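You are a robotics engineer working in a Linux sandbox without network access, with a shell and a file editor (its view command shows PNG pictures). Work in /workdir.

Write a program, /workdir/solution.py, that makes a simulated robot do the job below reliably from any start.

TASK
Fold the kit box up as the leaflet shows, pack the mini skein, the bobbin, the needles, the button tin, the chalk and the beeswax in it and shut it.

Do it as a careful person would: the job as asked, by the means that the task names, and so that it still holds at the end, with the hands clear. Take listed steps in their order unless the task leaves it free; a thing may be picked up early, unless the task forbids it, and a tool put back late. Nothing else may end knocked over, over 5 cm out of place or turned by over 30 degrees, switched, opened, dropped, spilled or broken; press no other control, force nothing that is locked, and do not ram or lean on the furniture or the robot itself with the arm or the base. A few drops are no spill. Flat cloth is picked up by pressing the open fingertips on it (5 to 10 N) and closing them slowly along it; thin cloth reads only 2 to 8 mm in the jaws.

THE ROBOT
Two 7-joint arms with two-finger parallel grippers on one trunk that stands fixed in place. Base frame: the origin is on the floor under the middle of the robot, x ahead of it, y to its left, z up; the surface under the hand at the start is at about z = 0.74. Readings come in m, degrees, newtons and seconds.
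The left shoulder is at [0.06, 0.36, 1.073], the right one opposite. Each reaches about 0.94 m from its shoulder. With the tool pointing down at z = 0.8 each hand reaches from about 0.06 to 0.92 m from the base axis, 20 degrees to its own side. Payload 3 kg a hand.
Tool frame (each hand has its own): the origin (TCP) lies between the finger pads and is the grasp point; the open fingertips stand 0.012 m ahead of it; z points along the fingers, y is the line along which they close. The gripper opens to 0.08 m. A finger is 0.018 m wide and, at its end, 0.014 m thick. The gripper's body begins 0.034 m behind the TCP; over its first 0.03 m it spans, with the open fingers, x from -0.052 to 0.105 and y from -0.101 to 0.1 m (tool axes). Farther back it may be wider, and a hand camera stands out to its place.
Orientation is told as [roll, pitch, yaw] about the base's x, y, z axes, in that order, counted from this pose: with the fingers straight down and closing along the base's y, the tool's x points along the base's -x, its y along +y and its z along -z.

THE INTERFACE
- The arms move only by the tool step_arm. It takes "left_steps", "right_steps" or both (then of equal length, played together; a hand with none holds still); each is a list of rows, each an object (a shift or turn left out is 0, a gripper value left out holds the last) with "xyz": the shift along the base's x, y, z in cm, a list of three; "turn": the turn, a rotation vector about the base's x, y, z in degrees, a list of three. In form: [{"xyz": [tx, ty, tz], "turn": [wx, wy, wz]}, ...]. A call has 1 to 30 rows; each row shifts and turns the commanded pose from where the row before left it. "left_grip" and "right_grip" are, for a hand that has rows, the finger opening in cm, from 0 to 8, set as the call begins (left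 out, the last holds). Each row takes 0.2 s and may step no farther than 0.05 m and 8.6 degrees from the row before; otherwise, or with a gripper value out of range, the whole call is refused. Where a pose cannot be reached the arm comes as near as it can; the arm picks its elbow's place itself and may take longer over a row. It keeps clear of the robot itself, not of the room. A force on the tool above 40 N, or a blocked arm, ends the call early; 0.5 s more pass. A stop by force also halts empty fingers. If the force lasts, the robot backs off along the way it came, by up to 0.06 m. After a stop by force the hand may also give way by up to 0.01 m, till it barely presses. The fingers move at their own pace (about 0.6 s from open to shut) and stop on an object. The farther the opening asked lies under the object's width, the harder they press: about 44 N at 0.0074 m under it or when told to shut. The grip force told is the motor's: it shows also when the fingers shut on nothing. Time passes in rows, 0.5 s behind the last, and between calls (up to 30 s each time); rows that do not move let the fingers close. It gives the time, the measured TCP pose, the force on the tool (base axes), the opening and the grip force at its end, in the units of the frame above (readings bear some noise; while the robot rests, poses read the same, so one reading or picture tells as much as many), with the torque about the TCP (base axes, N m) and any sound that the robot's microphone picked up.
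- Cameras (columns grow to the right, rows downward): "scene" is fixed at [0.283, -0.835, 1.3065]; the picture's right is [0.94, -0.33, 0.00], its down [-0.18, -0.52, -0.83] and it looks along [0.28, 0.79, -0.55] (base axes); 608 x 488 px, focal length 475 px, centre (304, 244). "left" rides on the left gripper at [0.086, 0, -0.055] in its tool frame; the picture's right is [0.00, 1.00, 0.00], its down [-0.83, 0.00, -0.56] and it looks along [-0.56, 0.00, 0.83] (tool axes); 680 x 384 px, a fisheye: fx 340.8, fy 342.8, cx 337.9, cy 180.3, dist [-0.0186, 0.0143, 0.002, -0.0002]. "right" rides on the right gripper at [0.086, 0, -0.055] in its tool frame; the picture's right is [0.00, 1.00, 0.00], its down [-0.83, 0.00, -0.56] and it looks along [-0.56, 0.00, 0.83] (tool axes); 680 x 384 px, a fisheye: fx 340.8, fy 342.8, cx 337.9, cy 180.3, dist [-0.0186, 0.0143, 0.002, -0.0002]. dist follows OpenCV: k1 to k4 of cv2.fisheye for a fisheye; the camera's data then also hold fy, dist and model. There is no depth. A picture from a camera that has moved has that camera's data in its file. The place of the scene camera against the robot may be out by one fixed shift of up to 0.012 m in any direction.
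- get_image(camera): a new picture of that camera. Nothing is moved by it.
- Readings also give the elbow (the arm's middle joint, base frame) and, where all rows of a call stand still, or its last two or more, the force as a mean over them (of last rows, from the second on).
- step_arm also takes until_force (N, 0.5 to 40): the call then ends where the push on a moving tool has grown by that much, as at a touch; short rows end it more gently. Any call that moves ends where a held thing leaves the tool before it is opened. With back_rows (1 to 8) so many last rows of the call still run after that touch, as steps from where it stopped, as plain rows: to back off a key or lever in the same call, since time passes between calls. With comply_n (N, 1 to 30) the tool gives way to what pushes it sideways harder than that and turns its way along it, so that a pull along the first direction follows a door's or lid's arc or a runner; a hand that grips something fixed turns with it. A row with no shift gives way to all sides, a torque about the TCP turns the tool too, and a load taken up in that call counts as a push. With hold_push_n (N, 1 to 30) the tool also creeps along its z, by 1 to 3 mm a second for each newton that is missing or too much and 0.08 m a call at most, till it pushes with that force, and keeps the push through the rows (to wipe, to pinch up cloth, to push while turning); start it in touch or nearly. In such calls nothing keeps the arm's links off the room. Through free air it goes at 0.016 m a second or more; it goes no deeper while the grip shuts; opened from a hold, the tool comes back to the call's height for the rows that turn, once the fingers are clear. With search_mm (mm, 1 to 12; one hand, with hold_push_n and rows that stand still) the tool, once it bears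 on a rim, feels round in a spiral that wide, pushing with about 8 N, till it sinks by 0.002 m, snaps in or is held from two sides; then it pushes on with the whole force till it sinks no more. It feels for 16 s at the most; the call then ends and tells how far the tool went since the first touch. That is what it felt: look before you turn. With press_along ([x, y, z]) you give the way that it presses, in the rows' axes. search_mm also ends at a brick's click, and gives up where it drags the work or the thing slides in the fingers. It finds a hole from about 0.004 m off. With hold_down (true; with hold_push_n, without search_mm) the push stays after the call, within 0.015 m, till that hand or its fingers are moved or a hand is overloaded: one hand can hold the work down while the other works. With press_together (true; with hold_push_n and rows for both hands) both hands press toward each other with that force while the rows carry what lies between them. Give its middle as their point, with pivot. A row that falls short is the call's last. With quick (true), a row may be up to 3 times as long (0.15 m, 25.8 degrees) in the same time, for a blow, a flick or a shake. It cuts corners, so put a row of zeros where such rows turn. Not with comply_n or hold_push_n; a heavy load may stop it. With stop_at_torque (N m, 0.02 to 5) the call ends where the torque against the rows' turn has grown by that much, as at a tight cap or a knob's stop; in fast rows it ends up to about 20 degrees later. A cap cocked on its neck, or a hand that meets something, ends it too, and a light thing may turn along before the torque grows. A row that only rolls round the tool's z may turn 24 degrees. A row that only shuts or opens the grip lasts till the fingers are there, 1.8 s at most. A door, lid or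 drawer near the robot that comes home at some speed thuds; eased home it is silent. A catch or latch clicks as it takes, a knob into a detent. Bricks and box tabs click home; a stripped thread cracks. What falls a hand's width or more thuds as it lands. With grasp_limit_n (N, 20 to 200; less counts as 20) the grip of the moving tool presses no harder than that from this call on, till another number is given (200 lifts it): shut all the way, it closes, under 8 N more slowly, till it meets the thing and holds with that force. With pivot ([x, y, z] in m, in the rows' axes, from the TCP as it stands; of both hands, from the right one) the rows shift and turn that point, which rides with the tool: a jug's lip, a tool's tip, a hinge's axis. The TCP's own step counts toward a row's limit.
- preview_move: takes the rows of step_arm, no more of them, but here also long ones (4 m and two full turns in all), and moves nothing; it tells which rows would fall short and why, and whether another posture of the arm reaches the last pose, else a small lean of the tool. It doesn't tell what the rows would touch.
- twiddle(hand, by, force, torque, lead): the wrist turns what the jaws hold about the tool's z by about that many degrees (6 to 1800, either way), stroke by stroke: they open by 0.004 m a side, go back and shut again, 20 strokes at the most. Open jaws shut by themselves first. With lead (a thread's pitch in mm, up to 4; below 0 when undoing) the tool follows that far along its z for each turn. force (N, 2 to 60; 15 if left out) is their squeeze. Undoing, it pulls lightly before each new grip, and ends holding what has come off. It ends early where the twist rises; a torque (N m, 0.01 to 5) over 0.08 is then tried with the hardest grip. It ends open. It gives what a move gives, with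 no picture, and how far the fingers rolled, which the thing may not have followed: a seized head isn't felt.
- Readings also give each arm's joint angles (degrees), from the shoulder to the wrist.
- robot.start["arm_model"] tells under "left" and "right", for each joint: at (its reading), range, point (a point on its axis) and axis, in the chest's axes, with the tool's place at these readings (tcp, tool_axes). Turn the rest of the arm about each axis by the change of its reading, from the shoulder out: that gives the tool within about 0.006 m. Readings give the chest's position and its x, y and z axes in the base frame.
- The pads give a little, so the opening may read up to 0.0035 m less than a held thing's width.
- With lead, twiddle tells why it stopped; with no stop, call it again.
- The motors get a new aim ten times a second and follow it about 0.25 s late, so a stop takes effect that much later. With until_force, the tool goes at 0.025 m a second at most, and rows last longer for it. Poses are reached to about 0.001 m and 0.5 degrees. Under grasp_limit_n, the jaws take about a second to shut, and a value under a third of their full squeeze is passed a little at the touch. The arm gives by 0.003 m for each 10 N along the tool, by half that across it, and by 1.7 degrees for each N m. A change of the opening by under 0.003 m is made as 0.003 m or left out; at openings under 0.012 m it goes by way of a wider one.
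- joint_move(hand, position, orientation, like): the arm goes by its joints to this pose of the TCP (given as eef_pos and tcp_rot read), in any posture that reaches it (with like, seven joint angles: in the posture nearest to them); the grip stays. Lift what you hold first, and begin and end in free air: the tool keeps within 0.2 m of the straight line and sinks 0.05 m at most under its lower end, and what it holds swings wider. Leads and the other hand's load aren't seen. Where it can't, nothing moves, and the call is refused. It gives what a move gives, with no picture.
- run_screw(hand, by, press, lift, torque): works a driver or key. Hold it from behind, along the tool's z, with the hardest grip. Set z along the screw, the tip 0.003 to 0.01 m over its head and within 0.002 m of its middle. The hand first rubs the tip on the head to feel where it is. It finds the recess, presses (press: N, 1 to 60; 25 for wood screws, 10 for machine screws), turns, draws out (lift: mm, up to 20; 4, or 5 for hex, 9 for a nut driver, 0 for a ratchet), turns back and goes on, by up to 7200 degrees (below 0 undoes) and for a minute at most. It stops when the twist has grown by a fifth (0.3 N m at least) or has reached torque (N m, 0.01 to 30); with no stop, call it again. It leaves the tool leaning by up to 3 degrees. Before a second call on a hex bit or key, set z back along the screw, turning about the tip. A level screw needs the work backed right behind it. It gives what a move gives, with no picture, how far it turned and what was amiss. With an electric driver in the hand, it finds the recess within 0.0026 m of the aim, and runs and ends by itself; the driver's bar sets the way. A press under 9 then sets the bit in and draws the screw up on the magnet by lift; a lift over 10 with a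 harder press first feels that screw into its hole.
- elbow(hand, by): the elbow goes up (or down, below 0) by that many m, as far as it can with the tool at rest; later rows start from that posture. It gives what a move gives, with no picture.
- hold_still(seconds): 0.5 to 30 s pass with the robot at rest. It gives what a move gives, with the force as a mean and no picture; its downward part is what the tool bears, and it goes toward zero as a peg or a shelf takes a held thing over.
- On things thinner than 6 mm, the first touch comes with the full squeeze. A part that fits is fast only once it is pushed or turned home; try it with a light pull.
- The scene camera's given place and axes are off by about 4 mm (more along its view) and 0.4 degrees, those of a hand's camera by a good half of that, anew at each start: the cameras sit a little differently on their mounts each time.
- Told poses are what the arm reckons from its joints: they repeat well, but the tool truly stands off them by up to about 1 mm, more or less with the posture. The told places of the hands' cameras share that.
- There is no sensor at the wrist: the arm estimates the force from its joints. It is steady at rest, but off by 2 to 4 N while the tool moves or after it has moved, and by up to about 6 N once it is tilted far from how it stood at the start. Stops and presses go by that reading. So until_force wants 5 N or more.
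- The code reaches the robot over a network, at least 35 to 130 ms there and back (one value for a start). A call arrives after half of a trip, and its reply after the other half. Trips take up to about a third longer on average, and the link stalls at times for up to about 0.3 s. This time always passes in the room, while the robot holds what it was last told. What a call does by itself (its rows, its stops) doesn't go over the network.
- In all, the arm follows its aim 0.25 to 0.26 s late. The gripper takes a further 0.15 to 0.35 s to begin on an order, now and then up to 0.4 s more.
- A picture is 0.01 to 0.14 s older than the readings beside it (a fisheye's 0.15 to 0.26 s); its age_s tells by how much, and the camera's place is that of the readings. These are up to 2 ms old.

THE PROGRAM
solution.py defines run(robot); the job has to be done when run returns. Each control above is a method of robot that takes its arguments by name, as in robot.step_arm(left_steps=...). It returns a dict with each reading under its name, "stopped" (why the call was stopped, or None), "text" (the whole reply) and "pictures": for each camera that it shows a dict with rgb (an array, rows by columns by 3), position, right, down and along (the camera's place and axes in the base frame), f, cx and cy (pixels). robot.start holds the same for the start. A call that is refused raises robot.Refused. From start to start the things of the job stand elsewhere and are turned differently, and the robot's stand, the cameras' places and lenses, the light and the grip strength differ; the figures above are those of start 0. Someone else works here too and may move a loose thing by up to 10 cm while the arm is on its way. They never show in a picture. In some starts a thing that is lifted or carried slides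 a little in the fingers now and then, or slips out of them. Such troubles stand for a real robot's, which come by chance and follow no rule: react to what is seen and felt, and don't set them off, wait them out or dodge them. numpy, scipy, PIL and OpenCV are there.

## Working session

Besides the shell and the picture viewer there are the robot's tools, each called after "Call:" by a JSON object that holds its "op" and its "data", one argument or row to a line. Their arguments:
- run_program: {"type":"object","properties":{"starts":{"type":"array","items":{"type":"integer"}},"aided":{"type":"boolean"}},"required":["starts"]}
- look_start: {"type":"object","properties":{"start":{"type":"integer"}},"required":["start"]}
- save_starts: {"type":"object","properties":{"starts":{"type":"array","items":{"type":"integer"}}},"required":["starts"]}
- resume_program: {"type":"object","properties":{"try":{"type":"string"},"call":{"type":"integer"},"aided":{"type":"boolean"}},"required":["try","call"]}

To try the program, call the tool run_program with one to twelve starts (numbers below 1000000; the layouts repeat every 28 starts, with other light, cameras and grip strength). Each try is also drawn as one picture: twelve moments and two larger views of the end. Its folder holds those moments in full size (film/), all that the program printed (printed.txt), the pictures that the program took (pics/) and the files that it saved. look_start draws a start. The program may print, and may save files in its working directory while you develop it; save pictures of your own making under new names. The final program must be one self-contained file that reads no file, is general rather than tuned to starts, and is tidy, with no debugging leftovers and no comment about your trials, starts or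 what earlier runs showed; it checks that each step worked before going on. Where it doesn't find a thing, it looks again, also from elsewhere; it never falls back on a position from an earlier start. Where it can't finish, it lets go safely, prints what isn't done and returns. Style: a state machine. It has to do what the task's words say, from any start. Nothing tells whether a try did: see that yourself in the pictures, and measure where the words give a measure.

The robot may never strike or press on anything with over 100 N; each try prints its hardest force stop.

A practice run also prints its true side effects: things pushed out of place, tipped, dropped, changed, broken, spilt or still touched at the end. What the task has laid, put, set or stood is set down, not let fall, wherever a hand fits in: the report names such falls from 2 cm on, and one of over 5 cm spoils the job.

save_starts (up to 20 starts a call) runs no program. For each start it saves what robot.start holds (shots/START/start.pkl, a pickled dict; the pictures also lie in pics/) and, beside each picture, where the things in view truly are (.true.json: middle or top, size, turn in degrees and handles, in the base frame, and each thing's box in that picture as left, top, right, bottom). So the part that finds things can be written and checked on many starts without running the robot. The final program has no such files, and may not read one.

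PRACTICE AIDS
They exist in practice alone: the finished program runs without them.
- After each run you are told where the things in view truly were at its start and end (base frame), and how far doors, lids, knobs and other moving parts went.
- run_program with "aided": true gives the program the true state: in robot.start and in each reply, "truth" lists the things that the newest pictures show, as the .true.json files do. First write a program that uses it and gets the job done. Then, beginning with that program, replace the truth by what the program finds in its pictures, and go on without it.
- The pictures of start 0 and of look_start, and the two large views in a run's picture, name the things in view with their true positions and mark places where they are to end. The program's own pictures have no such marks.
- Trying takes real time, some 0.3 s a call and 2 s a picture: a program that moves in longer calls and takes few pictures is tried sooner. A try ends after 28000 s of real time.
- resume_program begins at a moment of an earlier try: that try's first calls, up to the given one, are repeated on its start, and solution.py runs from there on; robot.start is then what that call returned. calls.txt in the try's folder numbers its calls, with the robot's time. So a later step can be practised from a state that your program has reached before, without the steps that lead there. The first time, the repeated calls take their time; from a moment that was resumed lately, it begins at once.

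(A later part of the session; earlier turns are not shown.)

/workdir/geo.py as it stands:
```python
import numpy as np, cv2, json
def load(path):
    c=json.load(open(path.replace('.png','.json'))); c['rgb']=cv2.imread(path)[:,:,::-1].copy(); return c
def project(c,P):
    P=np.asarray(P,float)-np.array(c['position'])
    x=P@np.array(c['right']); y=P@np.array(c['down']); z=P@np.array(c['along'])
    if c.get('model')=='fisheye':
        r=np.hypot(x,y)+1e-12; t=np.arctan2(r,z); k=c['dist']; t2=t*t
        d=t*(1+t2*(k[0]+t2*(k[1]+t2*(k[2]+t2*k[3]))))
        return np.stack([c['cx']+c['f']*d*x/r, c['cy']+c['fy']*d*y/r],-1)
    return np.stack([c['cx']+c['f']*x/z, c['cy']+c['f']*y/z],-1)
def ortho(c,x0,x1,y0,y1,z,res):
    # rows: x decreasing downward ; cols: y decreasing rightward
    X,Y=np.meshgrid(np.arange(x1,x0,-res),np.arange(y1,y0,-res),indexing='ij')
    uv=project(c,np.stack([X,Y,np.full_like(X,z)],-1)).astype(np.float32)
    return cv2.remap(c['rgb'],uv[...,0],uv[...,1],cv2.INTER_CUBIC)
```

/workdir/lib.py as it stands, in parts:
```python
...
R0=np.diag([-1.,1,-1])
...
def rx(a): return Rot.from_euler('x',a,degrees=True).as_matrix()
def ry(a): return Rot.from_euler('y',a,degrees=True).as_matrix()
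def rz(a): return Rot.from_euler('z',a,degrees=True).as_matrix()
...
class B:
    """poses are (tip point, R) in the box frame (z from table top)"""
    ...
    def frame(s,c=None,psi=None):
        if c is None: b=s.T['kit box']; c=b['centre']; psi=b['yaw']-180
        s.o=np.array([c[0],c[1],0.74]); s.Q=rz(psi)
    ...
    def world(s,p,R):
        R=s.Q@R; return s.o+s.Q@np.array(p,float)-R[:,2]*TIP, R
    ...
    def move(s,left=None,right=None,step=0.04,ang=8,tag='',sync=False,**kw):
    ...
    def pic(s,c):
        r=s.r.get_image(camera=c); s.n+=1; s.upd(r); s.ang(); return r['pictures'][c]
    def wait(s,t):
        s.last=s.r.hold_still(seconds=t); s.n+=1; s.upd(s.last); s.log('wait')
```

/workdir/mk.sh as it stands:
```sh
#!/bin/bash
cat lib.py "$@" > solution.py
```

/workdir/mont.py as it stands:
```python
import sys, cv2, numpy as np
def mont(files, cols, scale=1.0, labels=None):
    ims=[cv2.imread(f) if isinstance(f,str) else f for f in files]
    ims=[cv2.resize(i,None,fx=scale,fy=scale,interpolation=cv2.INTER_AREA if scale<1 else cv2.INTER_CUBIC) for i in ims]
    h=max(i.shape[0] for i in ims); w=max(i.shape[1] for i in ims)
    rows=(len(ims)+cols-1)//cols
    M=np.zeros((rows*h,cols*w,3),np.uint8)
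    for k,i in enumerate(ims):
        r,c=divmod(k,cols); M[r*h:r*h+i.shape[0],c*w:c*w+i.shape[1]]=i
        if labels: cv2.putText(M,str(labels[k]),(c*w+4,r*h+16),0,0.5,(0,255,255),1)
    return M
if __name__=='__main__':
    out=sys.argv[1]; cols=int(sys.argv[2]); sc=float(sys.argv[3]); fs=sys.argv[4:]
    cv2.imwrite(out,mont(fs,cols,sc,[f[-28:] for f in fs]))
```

Call:
{"op": "run_program", "data": {
  "starts": [5],
  "aided": true
}}

```text
start 5: the program ran to its end; ended at 16 s after 10 calls; force stops 0; side effects: kit left side is still touched; picture: runs/014_start5/film.png
truly, at the start (base frame, m): kit box middle [0.52, -0.049, 0.741], turned -178.0 degrees; mini skein middle [0.419, 0.186, 0.75], turned 85.0 degrees; kit box inside top [0.52, -0.051, 0.743], turned -178.0 degrees; bobbin middle [0.54, 0.451, 0.75], turned 163.0 degrees; needles middle [0.577, 0.351, 0.748], turned 84.0 degrees; button tin middle [0.641, 0.221, 0.749], turned 156.0 degrees; chalk middle [0.461, 0.264, 0.748], turned 158.0 degrees; beeswax middle [0.628, 0.452, 0.748], turned 153.0 degrees; kit box front wall middle [0.516, 0.084, 0.741], turned to -0.0 degrees (shut 90.0, open 0.0); kit box wall top middle [0.516, 0.114, 0.741], turned to -0.0 degrees (shut 90.0, open 0.0); kit box inner wall middle [0.515, 0.143, 0.741], turned to 0.0 degrees (shut 90.0, open 0.0); kit box left front ear middle [0.644, 0.087, 0.741], turned to -0.0 degrees (shut 90.0, open 0.0); kit box left side middle [0.648, -0.046, 0.741], turned to 0.0 degrees (shut 90.0, open 0.0); kit box right front ear middle [0.389, 0.08, 0.741], turned to -0.0 degrees (shut 90.0, open 0.0); kit box right side middle [0.392, -0.053, 0.741], turned to 0.0 degrees (shut 90.0, open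 0.0); kit box back wall middle [0.524, -0.182, 0.741], turned to -0.0 degrees (shut 90.0, open 0.0)
truly, at the end (base frame, m): kit box middle [0.517, -0.05, 0.742], turned -178.0 degrees; mini skein middle [0.419, 0.186, 0.75], turned 85.0 degrees; kit box inside top [0.517, -0.052, 0.743], turned -178.0 degrees; bobbin middle [0.54, 0.451, 0.75], turned 163.0 degrees; needles middle [0.577, 0.351, 0.748], turned 84.0 degrees; button tin middle [0.641, 0.221, 0.749], turned 156.0 degrees; chalk middle [0.461, 0.264, 0.748], turned 158.0 degrees; beeswax middle [0.628, 0.452, 0.748], turned 153.0 degrees; kit box right side middle [0.389, -0.054, 0.742], turned to 0.1 degrees (shut 90.0, open 0.0); kit box left side middle [0.645, -0.046, 0.742], turned to 0.0 degrees (shut 90.0, open 0.0); kit box right front ear middle [0.385, 0.079, 0.742], turned to 0.0 degrees (shut 90.0, open 0.0); kit box left front ear middle [0.641, 0.087, 0.742], turned to 0.0 degrees (shut 90.0, open 0.0); kit box right back ear middle [0.393, -0.186, 0.742], turned to 0.0 degrees (shut 90.0, open 0.0); kit box left back ear middle [0.649, -0.178, 0.742], turned to 0.0 degrees (shut 90.0, open 0.0); kit box front wall middle [0.513, 0.083, 0.742], turned to 0.0 degrees (shut 90.0, open 0.0); kit box back wall middle [0.521, -0.183, 0.742], turned to -0.0 degrees (shut 90.0, open 0.0)
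truly, parts that move: kit box front wall turns from 90 (shut) to 0 (open) degrees: -0 at the start, -0 to -0 on the way, 0 at the end; kit box wall top turns from 90 (shut) to 0 (open) degrees: -0 at the start, -0 to -0 on the way, -0 at the end; kit box inner wall turns from 90 (shut) to 0 (open) degrees: 0 at the start, 0 to 0 on the way, 0 at the end; kit box left front ear turns from 90 (shut) to 0 (open) degrees: -0 at the start, -0 to -0 on the way, 0 at the end; kit box left side turns from 90 (shut) to 0 (open) degrees: 0 at the start, 0 to 0.4 on the way, 0 at the end; kit box right front ear turns from 90 (shut) to 0 (open) degrees: -0 at the start, -0 to -0 on the way, 0 at the end; kit box right side turns from 90 (shut) to 0 (open) degrees: 0 at the start, -0.1 to 4.8 on the way, 0.1 at the end; kit box back wall turns from 90 (shut) to 0 (open) degrees: -0 at the start, -0.1 to -0 on the way, -0 at the end
#1 above L 174.9,-0.7,8.6 e-0.1,-0.7,0.6 F-1,-2,3 R -122.5,0.7,9.9 e-0.4,0.7,-0.2 F-1,-0,-1 w80.1 || 0,0,1 y-178 t0 
#2  L 163.3,0.4,0.1 e1.3,0.4,0.1 F4,-1,3 R -114.5,0.5,2.8 e-1.5,0.5,0.1 F-5,-1,0 w80.1 || 0,0,2 y-178 t0 
#3  L 163.5,0.5,-0.1 e2.5,0.5,-0.1 F6.4,-1.0,2.4 R -114.1,0.5,2.6 e-3.0,0.5,-0.1 F-8.1,-0.2,2.0 w80.1 || 0,0,2 y-178 t0 
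#4 3 -0.1 L 163.6,0.5,0.0 e2.6,0.5,0.0 F6.2,-1.5,2.3 R -113.7,0.5,3.2 e-2.9,0.5,-0.2 F-7.4,-0.6,2.2 w80.1 || 0,0,1 y-178 t0 RS=2
#5 6 1.6 L 163.6,0.5,0.0 e2.6,0.5,0.0 F6.2,-1.8,2.2 R -113.9,0.3,4.7 e-3.4,0.3,-0.3 F-6.5,-2.3,0.7 w80.1 || 0,0,2 y-178 t0 RS=5
#6 10 3.8 L 160.8,-0.9,-0.3 e-0.2,-0.9,-0.3 F2.3,-0.9,2.6 R -110.5,0.8,7.1 e-0.5,0.8,0.0 F-3.2,-1.0,0.8 w80.1 || -3,-1,2 y-178 t0 
#7 15 6.6 L 160.8,-0.9,-0.4 e-0.2,-0.9,-0.4 F-0.2,-1.4,3.1 R -109.6,0.1,9.2 e-0.5,0.1,-0.5 F0.3,-2.5,0.0 w80.1 || -3,-1,1 y-178 t0 
#8 20 9.3 L 160.8,-0.8,-0.4 e-0.2,-0.8,-0.4 F-0.4,-1.4,3.2 R -108.5,0.4,12.2 e-0.6,0.4,-0.1 F0.4,-0.7,0.5 w80.1 || -3,-1,2 y-178 t0 
#9 25 12.0 L 160.8,-0.8,-0.4 e-0.2,-0.8,-0.4 F-0.5,-1.5,3.2 R -108.5,0.5,13.0 e-2.2,0.5,-1.7 F0.6,-1.1,1.2 w80.1 || -3,-1,2 y-178 t0 
#10 30 14.5 L 160.8,-0.8,-0.4 e-0.2,-0.8,-0.4 F-1,-1,3 R -108.5,0.5,13.0 e0.0,0.0,0.0 F1,-1,1 w80.1 [right hand out of reach, approached as far as the arm can: row 1 (row 1: the arm would meet the other arm; short by 0.003 m and 3.0 degrees)] || -3,-1,2 y-178 t0 
DONE early
```

```bash
cd /workdir; cat > e.py <<'E'
def main(robot):
    b=B(robot); b.frame()
    V=-0.0
    RL=rx(-17)@R0
    def P(u,z,a,l=10):
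        # outer pad's lower edge at (u,z); lean a (positive = inward)
        M=rx(l)@ry(a)
        return (np.array([u,V,z+0.009*np.sin(np.radians(l))])+M@[0.04,0,0],M@rz(90)@R0)
    zl=0.014*np.sin(np.radians(17))
    b.move(left=[([0.175,V+0.1,0.15],RL),([0.175,V,0.08],RL),([0.175,V,0.012],RL)],right=[P(-0.165,0.15,-3),P(-0.162,0.1,-3),P(-0.162,0.008,-3)],left_grip=0,right_grip=8,tag='above')
    b.move(left=[([0.172,V,zl-0.0005],RL),([0.162,V,zl-0.0005],RL)],right=[P(-0.16,0.0003,-3),P(-0.153,0.0003,-3)],step=0.004)
    L=[([0.1595,V,zl-0.0005],RL)]
    U=-0.1495
    b.move(left=L*3,right=[P(U,0.0003,-3)]*3,step=0.004)
    for A in (3,6,10,15,20,25,30):
        a=np.radians(A); z=0.053*np.sin(a)+0.0003; u=U+0.053*(1-np.cos(a))+0.0015*np.sin(a)
        lean=np.degrees(np.arcsin((z-0.0035)/0.094)) if z>0.0035 else np.degrees(np.arcsin((z-0.0035)/0.08))
        b.move(left=L*3,right=[P(u,z,min(lean,8))]*3,step=0.004,tag=f'{A} {lean:.1f}')
    b.pic('scene');b.pic('right')
E
./mk.sh e.py
```

```text
(no output)
```

Call:
{"op": "run_program", "data": {
  "starts": [5],
  "aided": true
}}

```text
start 5: the program ran to its end; ended at 17 s after 12 calls; force stops 0; side effects: none; picture: runs/015_start5/film.png
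truly, at the start (base frame, m): kit box middle [0.52, -0.049, 0.741], turned -178.0 degrees; mini skein middle [0.419, 0.186, 0.75], turned 85.0 degrees; kit box inside top [0.52, -0.051, 0.743], turned -178.0 degrees; bobbin middle [0.54, 0.451, 0.75], turned 163.0 degrees; needles middle [0.577, 0.351, 0.748], turned 84.0 degrees; button tin middle [0.641, 0.221, 0.749], turned 156.0 degrees; chalk middle [0.461, 0.264, 0.748], turned 158.0 degrees; beeswax middle [0.628, 0.452, 0.748], turned 153.0 degrees; kit box front wall middle [0.516, 0.084, 0.741], turned to -0.0 degrees (shut 90.0, open 0.0); kit box wall top middle [0.516, 0.114, 0.741], turned to -0.0 degrees (shut 90.0, open 0.0); kit box inner wall middle [0.515, 0.143, 0.741], turned to 0.0 degrees (shut 90.0, open 0.0); kit box left front ear middle [0.644, 0.087, 0.741], turned to -0.0 degrees (shut 90.0, open 0.0); kit box left side middle [0.648, -0.046, 0.741], turned to 0.0 degrees (shut 90.0, open 0.0); kit box right front ear middle [0.389, 0.08, 0.741], turned to -0.0 degrees (shut 90.0, open 0.0); kit box right side middle [0.392, -0.053, 0.741], turned to 0.0 degrees (shut 90.0, open 0.0); kit box back wall middle [0.524, -0.182, 0.741], turned to -0.0 degrees (shut 90.0, open 0.0)
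truly, at the end (base frame, m): kit box middle [0.515, -0.05, 0.742], turned -178.0 degrees; mini skein middle [0.419, 0.186, 0.75], turned 85.0 degrees; kit box inside top [0.515, -0.052, 0.743], turned -178.0 degrees; bobbin middle [0.54, 0.451, 0.75], turned 163.0 degrees; needles middle [0.577, 0.351, 0.748], turned 84.0 degrees; button tin middle [0.641, 0.221, 0.749], turned 156.0 degrees; chalk middle [0.461, 0.264, 0.748], turned 158.0 degrees; beeswax middle [0.628, 0.452, 0.748], turned 153.0 degrees; kit box left side middle [0.643, -0.045, 0.742], turned to 0.1 degrees (shut 90.0, open 0.0); kit box right side middle [0.387, -0.055, 0.742], turned to -0.7 degrees (shut 90.0, open 0.0); kit box left front ear middle [0.638, 0.087, 0.742], turned to 0.0 degrees (shut 90.0, open 0.0); kit box right front ear middle [0.382, 0.077, 0.742], turned to 0.0 degrees (shut 90.0, open 0.0); kit box right back ear middle [0.392, -0.188, 0.742], turned to 0.1 degrees (shut 90.0, open 0.0); kit box left back ear middle [0.648, -0.178, 0.742], turned to 0.1 degrees (shut 90.0, open 0.0); kit box front wall middle [0.51, 0.083, 0.742], turned to 0.0 degrees (shut 90.0, open 0.0); kit box back wall middle [0.52, -0.183, 0.742], turned to -0.1 degrees (shut 90.0, open 0.0)
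truly, parts that move: kit box front wall turns from 90 (shut) to 0 (open) degrees: -0 at the start, -0 to -0 on the way, 0 at the end; kit box wall top turns from 90 (shut) to 0 (open) degrees: -0 at the start, -0 to -0 on the way, -0 at the end; kit box inner wall turns from 90 (shut) to 0 (open) degrees: 0 at the start, 0 to 0 on the way, 0 at the end; kit box left front ear turns from 90 (shut) to 0 (open) degrees: -0 at the start, -0 to -0 on the way, 0 at the end; kit box left side turns from 90 (shut) to 0 (open) degrees: 0 at the start, 0 to 1.2 on the way, 0.1 at the end; kit box right front ear turns from 90 (shut) to 0 (open) degrees: -0 at the start, -0 to -0 on the way, 0 at the end; kit box right side turns from 90 (shut) to 0 (open) degrees: 0 at the start, -0.7 to 12.5 on the way, -0.7 at the end; kit box back wall turns from 90 (shut) to 0 (open) degrees: -0 at the start, -0.1 to -0 on the way, -0.1 at the end
#1 above L 174.6,0.2,11.7 e-0.4,0.2,-0.3 F-1,-2,3 R -123.0,0.5,10.9 e-1.0,0.9,-0.7 F-0,-0,-1 w80.1 || 0,0,1 y-178 t0 
#2  L 162.9,0.8,4.1 e0.9,0.8,0.5 F2,-1,3 R -114.9,0.0,3.7 e-1.8,0.4,-0.2 F-4,-1,-0 w80.1 || 0,0,2 y-178 t0 
#3  L 163.1,1.5,4.3 e3.6,1.5,0.7 F8.6,-1.9,1.6 R -113.8,0.3,3.1 e-4.3,0.6,-0.8 F-9.4,-1.4,0.6 w80.1 || 0,1,2 y-178 t0 
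#4 3 -0.3 L 163.1,1.8,4.7 e3.6,1.8,1.1 F9.1,-1.8,1.8 R -113.4,0.6,4.7 e-4.0,0.7,-0.2 F-9.8,-1.6,1.2 w80.1 || 1,1,1 y-178 t0 LS=1 RS=3
#5 6 1.4 L 163.2,1.9,4.8 e3.7,1.9,1.2 F8.2,-0.9,2.0 R -113.6,0.5,5.6 e-4.5,0.3,-0.8 F-9.0,-1.8,1.2 w80.1 || 1,1,1 y-178 t0 LS=1 RS=6
#6 10 3.7 L 163.6,2.3,5.0 e4.1,2.3,1.4 F9.1,-0.6,1.3 R -112.5,0.4,8.3 e-3.9,-0.1,-0.2 F-10.4,-1.3,0.3 w80.1 || 1,1,2 y-178 t0 LS=1 RS=9
#7 15 6.4 L 163.7,2.3,5.1 e4.2,2.3,1.5 F9.3,-0.5,1.4 R -111.7,0.1,10.5 e-4.1,-0.7,-0.7 F-10.8,-3.5,1.4 w80.1 || 1,1,2 y-178 t0 LS=1 RS=12
#8 20 9.1 L 158.9,0.2,3.5 e-0.6,0.2,-0.1 F-0.6,-0.2,2.4 R -106.9,1.5,14.7 e-0.7,0.5,0.2 F0.8,-1.1,0.3 w80.1 || -5,-1,2 y-178 t0 RS=-1
#9 25 11.8 L 159.2,0.3,3.5 e-0.3,0.3,-0.1 F-0.5,-0.2,2.3 R -105.6,1.6,18.5 e-1.3,0.7,-0.3 F0.6,-0.6,-0.1 w80.1 || -5,-1,2 y-178 t0 RS=-1
#10 30 14.4 L 159.1,0.2,3.5 e-0.4,0.2,-0.1 F-0.5,-0.2,2.2 R -102.8,1.0,23.1 e-0.7,0.1,0.2 F0.5,-0.9,-0.5 w80.1 || -5,-1,2 y-178 t0 RS=-1
     || -5,-1,2 y-178 t0 RS=-1
     || -5,-1,2 y-178 t0 RS=-1
```

```bash
cd /workdir; cat > e.py <<'E'
def main(robot):
    b=B(robot); b.frame([0.52,-0.049],2)
    V=-0.0
    RL=rx(-17)@R0
    def P(u,z,a,l=10):
        # outer pad's lower edge at (u,z); lean a (positive = inward)
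        M=rx(l)@ry(a)
        return (np.array([u,V,z+0.009*np.sin(np.radians(l))])+M@[0.04,0,0],M@rz(90)@R0)
    zl=0.014*np.sin(np.radians(17))
    L=[([0.1565,V,zl-0.0005],RL)]
    U=-0.1465
    b.cmd['left']=b.world([0.162,V,zl-0.0005],RL); b.cmd['right']=b.world(*P(-0.153,0.0003,-3))
    b.move(left=L*3,right=[P(U,0.0003,-3)]*3,step=0.004)
    W=[]
    for A in (3,6,10,15,20,25,30,35):
        a=np.radians(A); z=0.053*np.sin(a)+0.0003; u=U+0.053*(1-np.cos(a))+0.0015*np.sin(a)
        lean=np.degrees(np.arcsin((z-0.0035)/0.094)) if z>0.0035 else np.degrees(np.arcsin((z-0.0035)/0.08))
        W.append(P(u,z-(0 if A<20 else 0.003),min(lean,8)))
    b.move(left=L,right=W,step=0.01)
    if b.A['RS']<10: return
    b.pic('right')
    b.move(left=L,right=[P(-0.135,0.02,0)],step=0.005)
    b.move(left=[([0.162,V,zl],RL)],right=[P(-0.1415,0.018,0)],step=0.005)
    b.move(right=[P(-0.1415,0.018,0)]*3,right_grip=0)
    b.move(left=[([0.17,V,0.08],RL),([0.1,0.25,0.15],RL)])
    b.pic('right')
    b.move(right=[P(-0.1415,0.03,0,0)]*1)
    b.move(right=[P(-0.1415,0.03,0,0)]*3,right_grip=8)
    b.wait(2)
E
./mk.sh e.py
```

```text
(no output)
```

Call:
{"op": "resume_program", "data": {
  "try": "015_start5",
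  "call": 2,
  "aided": true
}}

```text
start 5: the program ran to its end; ended at 22 s after 11 calls; force stops 0; side effects: none; picture: runs/016_start5/film.png
truly, at the start (base frame, m): kit box middle [0.52, -0.049, 0.741], turned -178.0 degrees; mini skein middle [0.419, 0.186, 0.75], turned 85.0 degrees; kit box inside top [0.52, -0.051, 0.743], turned -178.0 degrees; bobbin middle [0.54, 0.451, 0.75], turned 163.0 degrees; needles middle [0.577, 0.351, 0.748], turned 84.0 degrees; button tin middle [0.641, 0.221, 0.749], turned 156.0 degrees; chalk middle [0.461, 0.264, 0.748], turned 158.0 degrees; beeswax middle [0.628, 0.452, 0.748], turned 153.0 degrees; kit box front wall middle [0.516, 0.084, 0.741], turned to -0.0 degrees (shut 90.0, open 0.0); kit box wall top middle [0.516, 0.114, 0.741], turned to -0.0 degrees (shut 90.0, open 0.0); kit box inner wall middle [0.515, 0.143, 0.741], turned to 0.0 degrees (shut 90.0, open 0.0); kit box left front ear middle [0.644, 0.087, 0.741], turned to -0.0 degrees (shut 90.0, open 0.0); kit box left side middle [0.648, -0.046, 0.741], turned to 0.0 degrees (shut 90.0, open 0.0); kit box right front ear middle [0.389, 0.08, 0.741], turned to -0.0 degrees (shut 90.0, open 0.0); kit box right side middle [0.392, -0.053, 0.741], turned to 0.0 degrees (shut 90.0, open 0.0); kit box back wall middle [0.524, -0.182, 0.741], turned to -0.0 degrees (shut 90.0, open 0.0)
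truly, at the end (base frame, m): kit box middle [0.551, -0.048, 0.742], turned -178.0 degrees; mini skein middle [0.419, 0.186, 0.75], turned 85.0 degrees; kit box inside top [0.551, -0.05, 0.743], turned -178.0 degrees; bobbin middle [0.54, 0.451, 0.75], turned 163.0 degrees; needles middle [0.577, 0.351, 0.748], turned 84.0 degrees; button tin middle [0.641, 0.221, 0.749], turned 156.0 degrees; chalk middle [0.461, 0.264, 0.748], turned 158.0 degrees; beeswax middle [0.628, 0.452, 0.748], turned 153.0 degrees; kit box right side middle [0.424, -0.052, 0.747], turned to 11.3 degrees (shut 90.0, open 0.0); kit box right back ear middle [0.428, -0.184, 0.747], turned to 0.0 degrees (shut 90.0, open 0.0); kit box right front ear middle [0.42, 0.081, 0.747], turned to 0.0 degrees (shut 90.0, open 0.0); kit box inner wall middle [0.546, 0.144, 0.742], turned to -0.0 degrees (shut 90.0, open 0.0); kit box back wall middle [0.555, -0.181, 0.742], turned to -0.0 degrees (shut 90.0, open 0.0); kit box front wall middle [0.548, 0.085, 0.742], turned to 0.0 degrees (shut 90.0, open 0.0); kit box wall top middle [0.547, 0.115, 0.742], turned to 0.0 degrees (shut 90.0, open 0.0); kit box left front ear middle [0.676, 0.088, 0.742], turned to 0.1 degrees (shut 90.0, open 0.0)
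truly, parts that move: kit box front wall turns from 90 (shut) to 0 (open) degrees: -0 at the start, -0 to 0.1 on the way, 0 at the end; kit box wall top turns from 90 (shut) to 0 (open) degrees: -0 at the start, -0 to -0 on the way, 0 at the end; kit box inner wall turns from 90 (shut) to 0 (open) degrees: 0 at the start, 0 to 0 on the way, -0 at the end; kit box left front ear turns from 90 (shut) to 0 (open) degrees: -0 at the start, -0 to 0.1 on the way, 0.1 at the end; kit box left side turns from 90 (shut) to 0 (open) degrees: 0 at the start, 0 to 5.1 on the way, -0 at the end; kit box right front ear turns from 90 (shut) to 0 (open) degrees: -0 at the start, -0 to -0 on the way, 0 at the end; kit box right side turns from 90 (shut) to 0 (open) degrees: 0 at the start, 0 to 30.4 on the way, 11.3 at the end; kit box back wall turns from 90 (shut) to 0 (open) degrees: -0 at the start, -0 to 0.3 on the way, -0 at the end
#1  L 162.9,2.5,5.8 e6.4,2.5,2.2 F13.5,-1.6,1.5 R -113.5,0.2,3.1 e-6.9,0.6,-0.8 F-15.0,-2.3,2.2 w80.1 || 1,1,2 y-178 t0 LS=2
#2  L 166.3,4.0,6.9 e9.8,4.0,3.3 F20,1,2 R -106.6,1.4,21.2 e-10.1,0.4,-2.6 F-23,-2,1 w80.1 || 5,2,6 y-178 t2 LS=5 RS=18
     || 3,2,1 y-178 t0 LS=3 RS=30
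#4  L 166.3,4.1,7.7 e9.8,4.1,4.1 F20,0,2 R -105.4,0.4,21.2 e-10.4,0.4,-0.4 F-24,-2,8 w80.1 || 5,2,1 y-178 t0 LS=4 RS=23
#5  L 167.3,1.6,6.2 e5.3,1.6,2.1 F12,-0,3 R -106.4,0.3,18.5 e-4.9,0.3,-1.1 F-11,-3,2 w80.1 || 5,1,1 y-178 t0 LS=2 RS=19
#6  R -101.9,0.1,19.9 e-0.4,0.1,0.3 F-5.0,-1.3,1.2 || 32,-0,1 y-178 t0 RS=11
#7  L 99.8,249.2,149.7 e-0.2,-0.8,-0.3 F-2,-3,2 || 31,-0,2 y-178 t0 RS=11
     || 31,-0,2 y-178 t0 RS=11
#9  R -102.0,0.8,30.2 e-0.5,0.8,0.2 F0,-1,-0 || 31,-0,2 y-178 t0 RS=11
#10  R -101.8,0.7,30.2 e-0.3,0.7,0.2 F0.5,-1.1,-0.4 w79.8 || 31,-0,2 y-178 t0 RS=11
#11 wait L 100.2,249.7,149.9 e0.2,-0.3,-0.1 F-1.5,-2.4,1.7 R -101.8,0.7,30.2 e-0.3,0.7,0.2 F0.3,-1.1,-0.5 w79.8 || 31,-0,2 y-178 t0 RS=11
```

```bash
cd /workdir; cat > e.py <<'E'
def main(robot):
    b=B(robot); b.frame([0.52,-0.049],2)
    V=-0.0
    RL=rx(-17)@R0
    def P(u,z,a,l=10,w=0.04):
        # outer pad's lower edge at (u,z); lean a (positive = inward)
        M=rx(l)@ry(a)
        return (np.array([u,V,z+0.009*np.sin(np.radians(l))])+M@[w,0,0],M@rz(90)@R0)
    zl=0.014*np.sin(np.radians(17))
    L=[([0.156,V,zl-0.004],RL)]
    U=-0.1465
    b.cmd['left']=b.world([0.162,V,zl-0.0005],RL); b.cmd['right']=b.world(*P(-0.153,0.0003,-3))
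    b.move(left=L*3,right=[P(U,0.0003,-3)]*3,step=0.004)
    W=[]
    for A in (3,6,9,12,15,18,21,25,30,35,40,45,50,55,55):
        a=np.radians(A); z=0.053*np.sin(a)+0.0003; u=U+0.053*(1-np.cos(a))+0.0015*np.sin(a)-0.004*max(0,A-20)/35
        lean=np.degrees(np.arcsin((z-0.0035)/0.094)) if z>0.0035 else np.degrees(np.arcsin((z-0.0035)/0.08))
        W.append(P(u,z-0.002*A/55,min(lean,5)))
    b.move(left=L,right=W[:7],step=0.01)
    b.move(left=L,right=W[7:],step=0.01)
    if b.A['RS']<10: return
    L=[([0.162,V,zl-0.002],RL)]
    b.move(left=L,right=[P(-0.14,0.036,0),P(-0.158,0.025,0),P(-0.158,0.008,0)],step=0.01,tag='release')
    L=[([0.160,V,zl-0.003],RL)]
    W=[]
    for A in (25,30,40,50,60,70,80):
        a=np.radians(A); W.append(P(-0.1015-0.053*np.cos(a)+0.002,max(0.008,0.053*np.sin(a)-0.019),0))
    b.move(left=L,right=W,step=0.01,tag='up')
    b.move(left=[([0.165,V,zl],RL),([0.17,V,0.08],RL),([0.1,0.25,0.15],RL)],right=[P(-0.1015,0.034,0,w=0)],right_grip=0,step=0.02)
    b.pic('right')
    for A in (0,15,30,37):
        a=np.radians(A)
        b.move(right=[P(-0.1015+0.034*np.sin(a),0.034*np.cos(a),A,0,w=0)]*4)
    b.move(right=[P(-0.1015,0.034,0,0,w=0)]*3)
    b.move(right=[P(-0.1015,0.034,0,0,w=0)]*3,right_grip=8)
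    b.wait(2)
E
./mk.sh e.py
```

```text
(no output)
```

Call:
{"op": "resume_program", "data": {
  "try": "015_start5",
  "call": 2,
  "aided": true
}}

```text
start 5: the program ran to its end; ended at 34 s after 14 calls; force stops 0; side effects: none; picture: runs/017_start5/film.png
truly, at the start (base frame, m): kit box middle [0.52, -0.049, 0.741], turned -178.0 degrees; mini skein middle [0.419, 0.186, 0.75], turned 85.0 degrees; kit box inside top [0.52, -0.051, 0.743], turned -178.0 degrees; bobbin middle [0.54, 0.451, 0.75], turned 163.0 degrees; needles middle [0.577, 0.351, 0.748], turned 84.0 degrees; button tin middle [0.641, 0.221, 0.749], turned 156.0 degrees; chalk middle [0.461, 0.264, 0.748], turned 158.0 degrees; beeswax middle [0.628, 0.452, 0.748], turned 153.0 degrees; kit box front wall middle [0.516, 0.084, 0.741], turned to -0.0 degrees (shut 90.0, open 0.0); kit box wall top middle [0.516, 0.114, 0.741], turned to -0.0 degrees (shut 90.0, open 0.0); kit box inner wall middle [0.515, 0.143, 0.741], turned to 0.0 degrees (shut 90.0, open 0.0); kit box left front ear middle [0.644, 0.087, 0.741], turned to -0.0 degrees (shut 90.0, open 0.0); kit box left side middle [0.648, -0.046, 0.741], turned to 0.0 degrees (shut 90.0, open 0.0); kit box right front ear middle [0.389, 0.08, 0.741], turned to -0.0 degrees (shut 90.0, open 0.0); kit box right side middle [0.392, -0.053, 0.741], turned to 0.0 degrees (shut 90.0, open 0.0); kit box back wall middle [0.524, -0.182, 0.741], turned to -0.0 degrees (shut 90.0, open 0.0)
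truly, at the end (base frame, m): kit box middle [0.521, -0.049, 0.741], turned -178.0 degrees; mini skein middle [0.419, 0.186, 0.75], turned 85.0 degrees; kit box inside top [0.521, -0.051, 0.743], turned -178.0 degrees; bobbin middle [0.54, 0.451, 0.75], turned 163.0 degrees; needles middle [0.577, 0.351, 0.748], turned 84.0 degrees; button tin middle [0.641, 0.221, 0.749], turned 156.0 degrees; chalk middle [0.461, 0.264, 0.748], turned 158.0 degrees; beeswax middle [0.628, 0.452, 0.748], turned 153.0 degrees; kit box right side middle [0.409, -0.053, 0.766], turned to 66.3 degrees (shut 90.0, open 0.0); kit box right front ear middle [0.404, 0.08, 0.766], turned to -1.3 degrees (shut 90.0, open 0.0); kit box right back ear middle [0.414, -0.185, 0.766], turned to 0.0 degrees (shut 90.0, open 0.0); kit box front wall middle [0.517, 0.084, 0.742], turned to 0.9 degrees (shut 90.0, open 0.0); kit box back wall middle [0.526, -0.182, 0.742], turned to 0.0 degrees (shut 90.0, open 0.0); kit box inner wall middle [0.514, 0.143, 0.744], turned to 0.6 degrees (shut 90.0, open 0.0); kit box wall top middle [0.515, 0.114, 0.742], turned to 1.2 degrees (shut 90.0, open 0.0); kit box left front ear middle [0.644, 0.088, 0.743], turned to 1.3 degrees (shut 90.0, open 0.0)
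truly, parts that move: kit box front wall turns from 90 (shut) to 0 (open) degrees: -0 at the start, -0.2 to 2.3 on the way, 0.9 at the end; kit box wall top turns from 90 (shut) to 0 (open) degrees: -0 at the start, -0 to 1.5 on the way, 1.2 at the end; kit box inner wall turns from 90 (shut) to 0 (open) degrees: 0 at the start, 0 to 0.6 on the way, 0.6 at the end; kit box left front ear turns from 90 (shut) to 0 (open) degrees: -0 at the start, -0 to 2.2 on the way, 1.3 at the end; kit box left side turns from 90 (shut) to 0 (open) degrees: 0 at the start, -0.1 to 1.5 on the way, -0 at the end; kit box right front ear turns from 90 (shut) to 0 (open) degrees: -0 at the start, -2.8 to -0 on the way, -1.3 at the end; kit box right side turns from 90 (shut) to 0 (open) degrees: 0 at the start, 0 to 125.2 on the way, 66.3 at the end; kit box back wall turns from 90 (shut) to 0 (open) degrees: -0 at the start, -3.6 to 0.4 on the way, 0 at the end
#1  L 162.6,2.3,4.1 e6.6,2.3,4.0 F13.1,-1.8,4.2 R -113.9,0.2,3.1 e-7.3,0.5,-0.8 F-15.5,-2.5,2.5 w80.1 || 0,1,1 y-178 t0 
#2  L 164.2,3.1,4.1 e8.2,3.1,4.0 F17,-1,2 R -110.8,0.7,14.4 e-8.1,0.1,-2.2 F-18,-3,0 w80.1 || 2,1,4 y-178 t2 LS=2 RS=11
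#3  L 162.4,2.0,3.9 e6.4,2.0,3.8 F14,1,4 R -90.9,1.4,41.3 e-4.0,0.8,1.5 F-11,-2,7 w80.1 || 0,1,1 y-178 t0 RS=58
#4 release L 162.9,0.6,3.8 e0.9,0.6,1.7 F1,2,5 R -118.7,-0.1,9.8 e-0.7,-0.1,0.2 F0,-1,1 w80.1 || -1,0,2 y-178 t0 RS=26
#5 up L 162.6,1.2,3.6 e2.6,1.2,2.5 F6,1,4 R -71.2,0.6,34.4 e-2.5,0.6,-0.4 F-4,-2,2 w80.1 || 0,0,1 y-178 t0 RS=81
#6  L 99.5,250.6,150.5 e-0.5,0.6,0.5 F-2,-2,2 R -102.2,0.6,35.9 e-0.7,0.6,0.3 F0,-1,1 w2.8 || 0,0,7 y-178 t3 RS=86
     || 0,0,7 y-178 t3 RS=86
#8  R -102.1,0.7,34.6 e-0.6,0.7,0.6 F0.0,-2.0,0.3 w2.5 || -0,-1,11 y-178 t4 RS=89 LFE=2 FW=2 WT=2 BW=-3
#9  R -93.3,0.6,33.1 e-0.6,0.6,0.3 F-0.3,-1.4,1.1 w2.8 || 3,1,10 y-177 t4 RS=104 LFE=2 RFE=-1 FW=2 WT=2 BW=-4
#10  R -85.0,0.4,29.8 e-0.5,0.4,0.3 F-0.6,-1.5,0.5 w2.8 || 5,3,8 y-176 t3 RS=118 LFE=2 RFE=-2 FW=2 WT=1 BW=-3
#11  R -81.4,0.4,27.4 e-0.3,0.4,0.2 F1.4,-0.4,1.6 w2.8 || 6,4,7 y-176 t2 RS=125 LFE=2 RFE=-3 FW=2 WT=1 BW=-3
#12  R -102.2,0.3,34.1 e-0.7,0.3,0.1 F-0.1,-1.1,0.1 w2.5 || -0,-1,10 y-178 t3 RS=89 LFE=2 RFE=-1 FW=2 WT=1 BW=-3
#13  R -102.3,0.2,33.9 e-0.8,0.2,-0.1 F0.1,-1.1,-0.4 w80.1 || 1,-0,1 y-178 t0 RS=66 LFE=1 RFE=-1 FW=1 WT=1
#14 wait L 99.8,250.4,150.3 e-0.2,0.4,0.3 F-1.8,-0.9,2.7 R -102.3,0.2,34.0 e-0.8,0.2,0.0 F0.4,-1.1,-0.8 w80.1 || 1,-0,1 y-178 t0 RS=66 LFE=1 RFE=-1 FW=1 WT=1
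```

```bash
cd /workdir
python3 - <<'E'
from geo import *
import json
from mont import mont
out=[]
for i in range(28):
    T={t['name']:t for c in ['scene','left','right'] for t in json.load(open(f'shots/{i}/pics/000_{c}.true.json'))['things']}
    b=T['kit box']; ps=np.radians(b['yaw']-180); Q=np.array([[np.cos(ps),-np.sin(ps)],[np.sin(ps),np.cos(ps)]])
    c=load(f'shots/{i}/pics/000_scene.png')
    res=0.003
    U,V=np.meshgrid(np.arange(0.39,-0.3,-res),np.arange(0.66,-0.6,-res),indexing='ij')
    P=np.stack([U,V],-1)@Q.T+b['centre'][:2]
    uv=project(c,np.dstack([P,np.full_like(U,0.74)])).astype(np.float32)
    o=cv2.remap(c['rgb'],uv[...,0],uv[...,1],cv2.INTER_LINEAR)[:,:,::-1].copy()
    o=np.clip(o*(110/np.median(o[o>0])),0,255).astype(np.uint8)
    for u in (0.2,0.25,0.3,-0.2):
        r=int((0.39-u)/res); o[r,::6]=(0,0,255)
    for p in ([0.06,0.36],[0.06,-0.36]):
        q=Q.T@(np.array(p)-b['centre'][:2]); cv2.circle(o,(int((0.66-q[1])/res),int((0.39-q[0])/res)),5,(255,0,0),-1)
    out.append(o)
    if 'kit box leaflet' in T:
        l=T['kit box leaflet']; print(i,np.round(Q.T@(np.array(l['centre'][:2])-b['centre'][:2]),3),(l['yaw']+90-(b['yaw']-180)+180)%360-180)
cv2.imwrite('v/a.png',mont(out,4,1,list(range(28))))
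E
```

```text
3 [ 0.353 -0.027] -10.0
8 [ 0.305 -0.043] -1.0
10 [0.381 0.164] 23.0
13 [0.264 0.111] 16.0
14 [ 0.345 -0.166] -35.0
15 [0.262 0.123] 12.0
18 [0.328 0.053] 3.0
20 [ 0.321 -0.065] 2.0
21 [0.271 0.227] 22.0
24 [ 0.323 -0.022] -2.0
26 [0.338 0.083] -7.0
```

View /workdir/v/a.png

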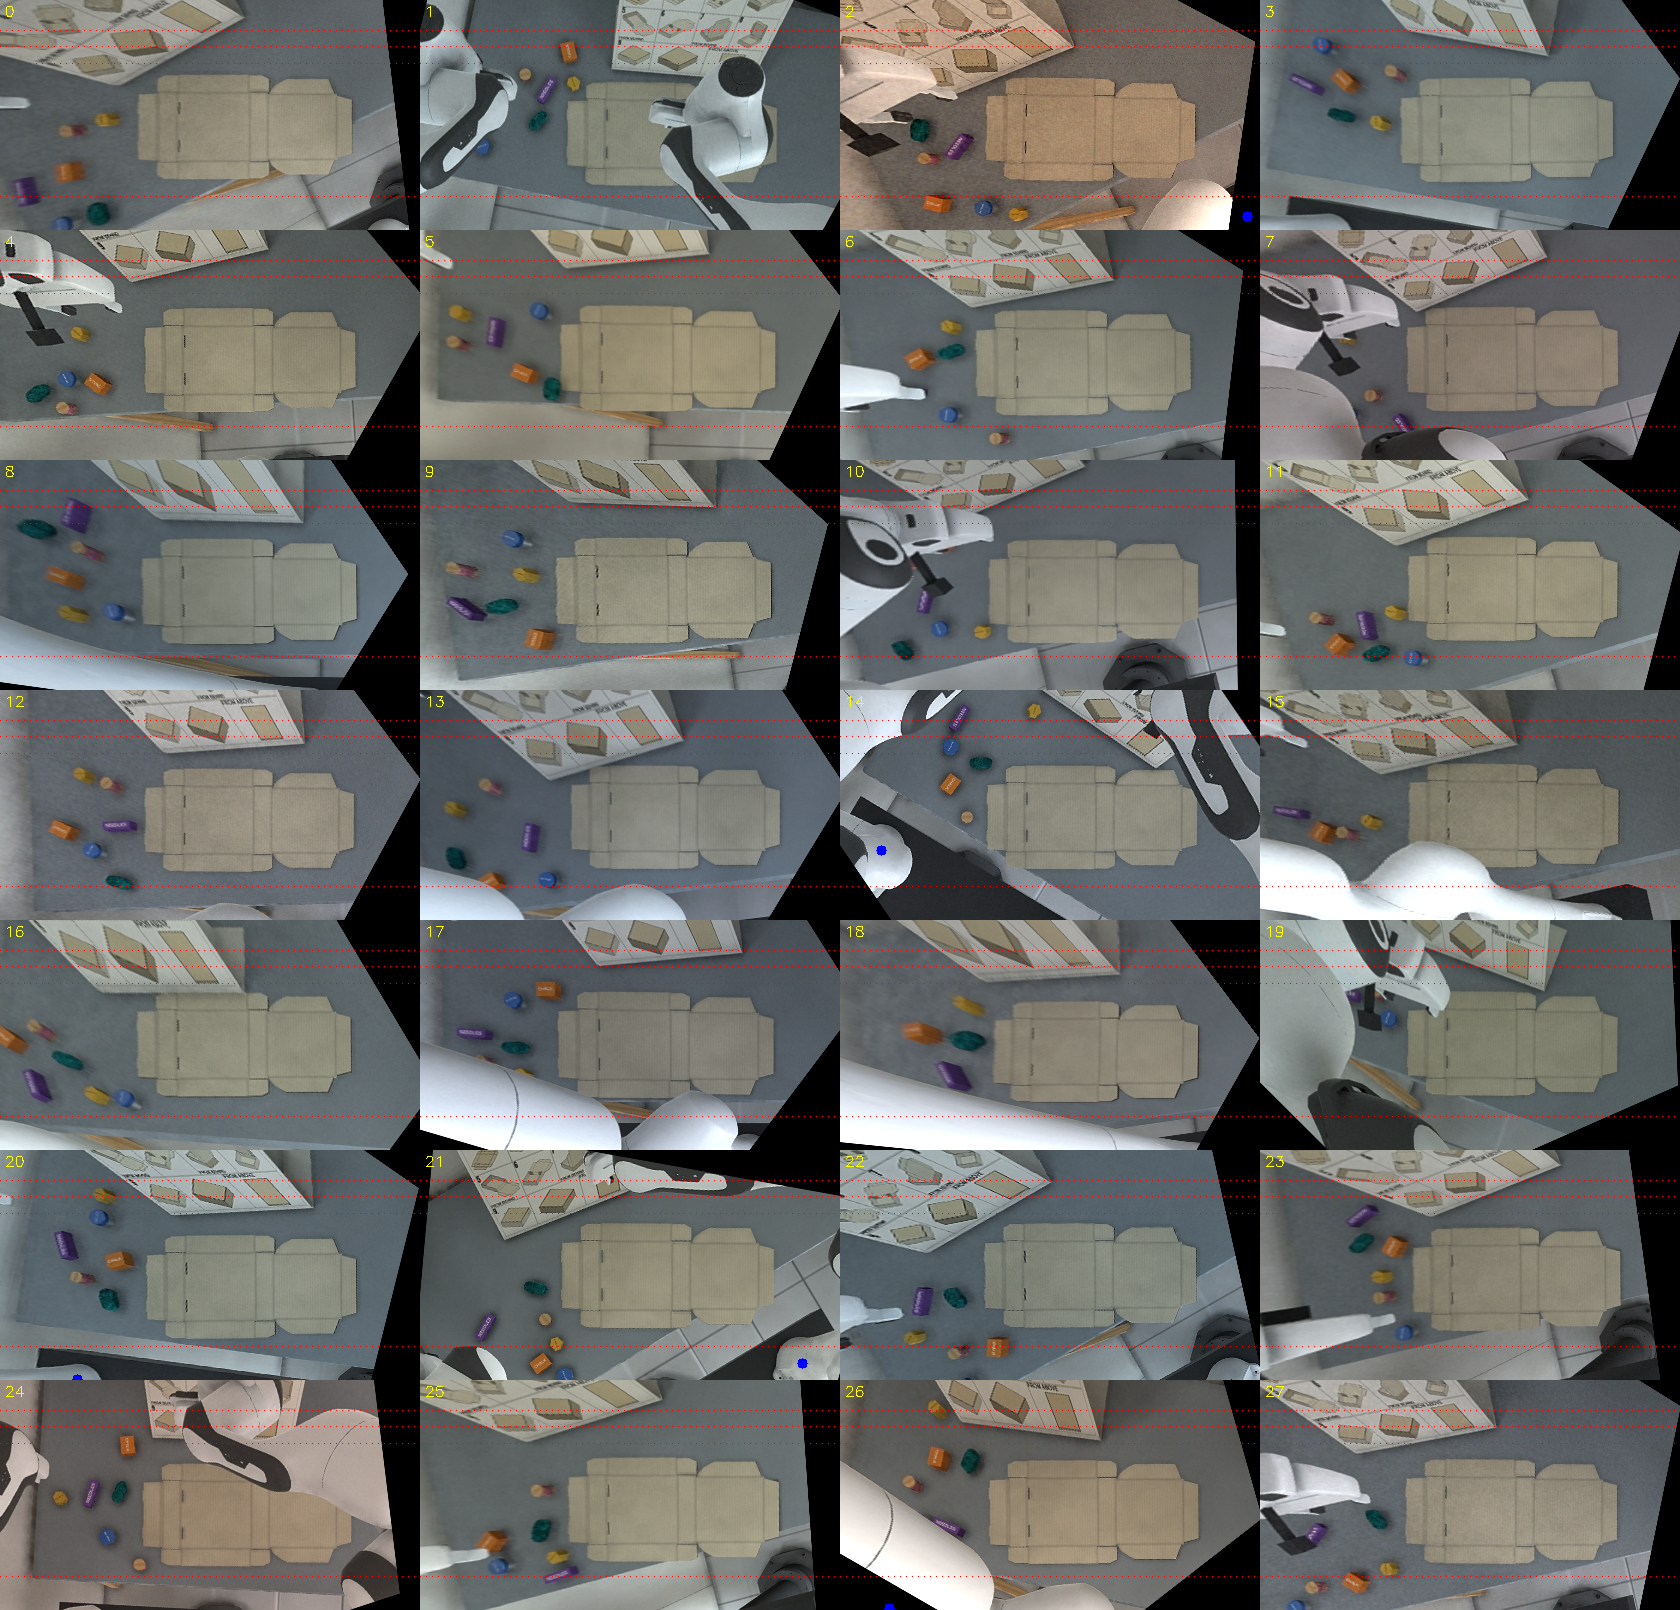

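```bash
cd /workdir
cat > e.py <<'E'
def main(robot):
    b=B(robot); b.frame([0.52,-0.049],2)
    V=-0.0
    def P(u,z,a,l=10,w=0.04):
        # outer pad's lower edge at (u,z); lean a (positive = inward)
        M=rx(l)@ry(a)
        return (np.array([u,V,z+0.009*np.sin(np.radians(l))])+M@[w,0,0],M@rz(90)@R0)
    def G(A): a=np.radians(A); return P(-0.1015+0.034*np.sin(a),0.034*np.cos(a),A,0,w=0)
    b.wait(25)
    b.move(right=[G(20),G(0)])
    b.move(right=[G(0)]*3,right_grip=8,tag='held25')
    b.move(right=[G(0)]*3,right_grip=0)
    for k in range(4):
        b.move(right=[G(20),G(37),G(37),G(20),G(0),G(-15)])
    b.move(right=[G(0)]*3,right_grip=8,tag='cycled')
    RL=rx(-17)@rz(-30)@R0
    L=[([0.166,V,0.003],RL)]
    b.move(left=[([0.18,V,0.1],RL),([0.18,V,0.01],RL)]+L,right=[P(-0.14,0.03,0)])
    for AA in (145,160,175):
        W=[]
        for A in list(range(80,AA,10))+[AA]*3:
            a=np.radians(A); r=0.038
            W.append(P(-0.1015-r*np.cos(a)+0.003,r*np.sin(a)+0.0015-0.0015*np.cos(a)-0.002*(A>120),-15*max(0,A-90)/70))
        b.move(right=W,step=0.01,tag=str(AA))
        b.move(right=W[::-2]+[P(-0.14,0.03,0)],step=0.02)
    b.wait(10)
    b.pic('scene')
E
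./mk.sh e.py
```

```text
(no output)
```

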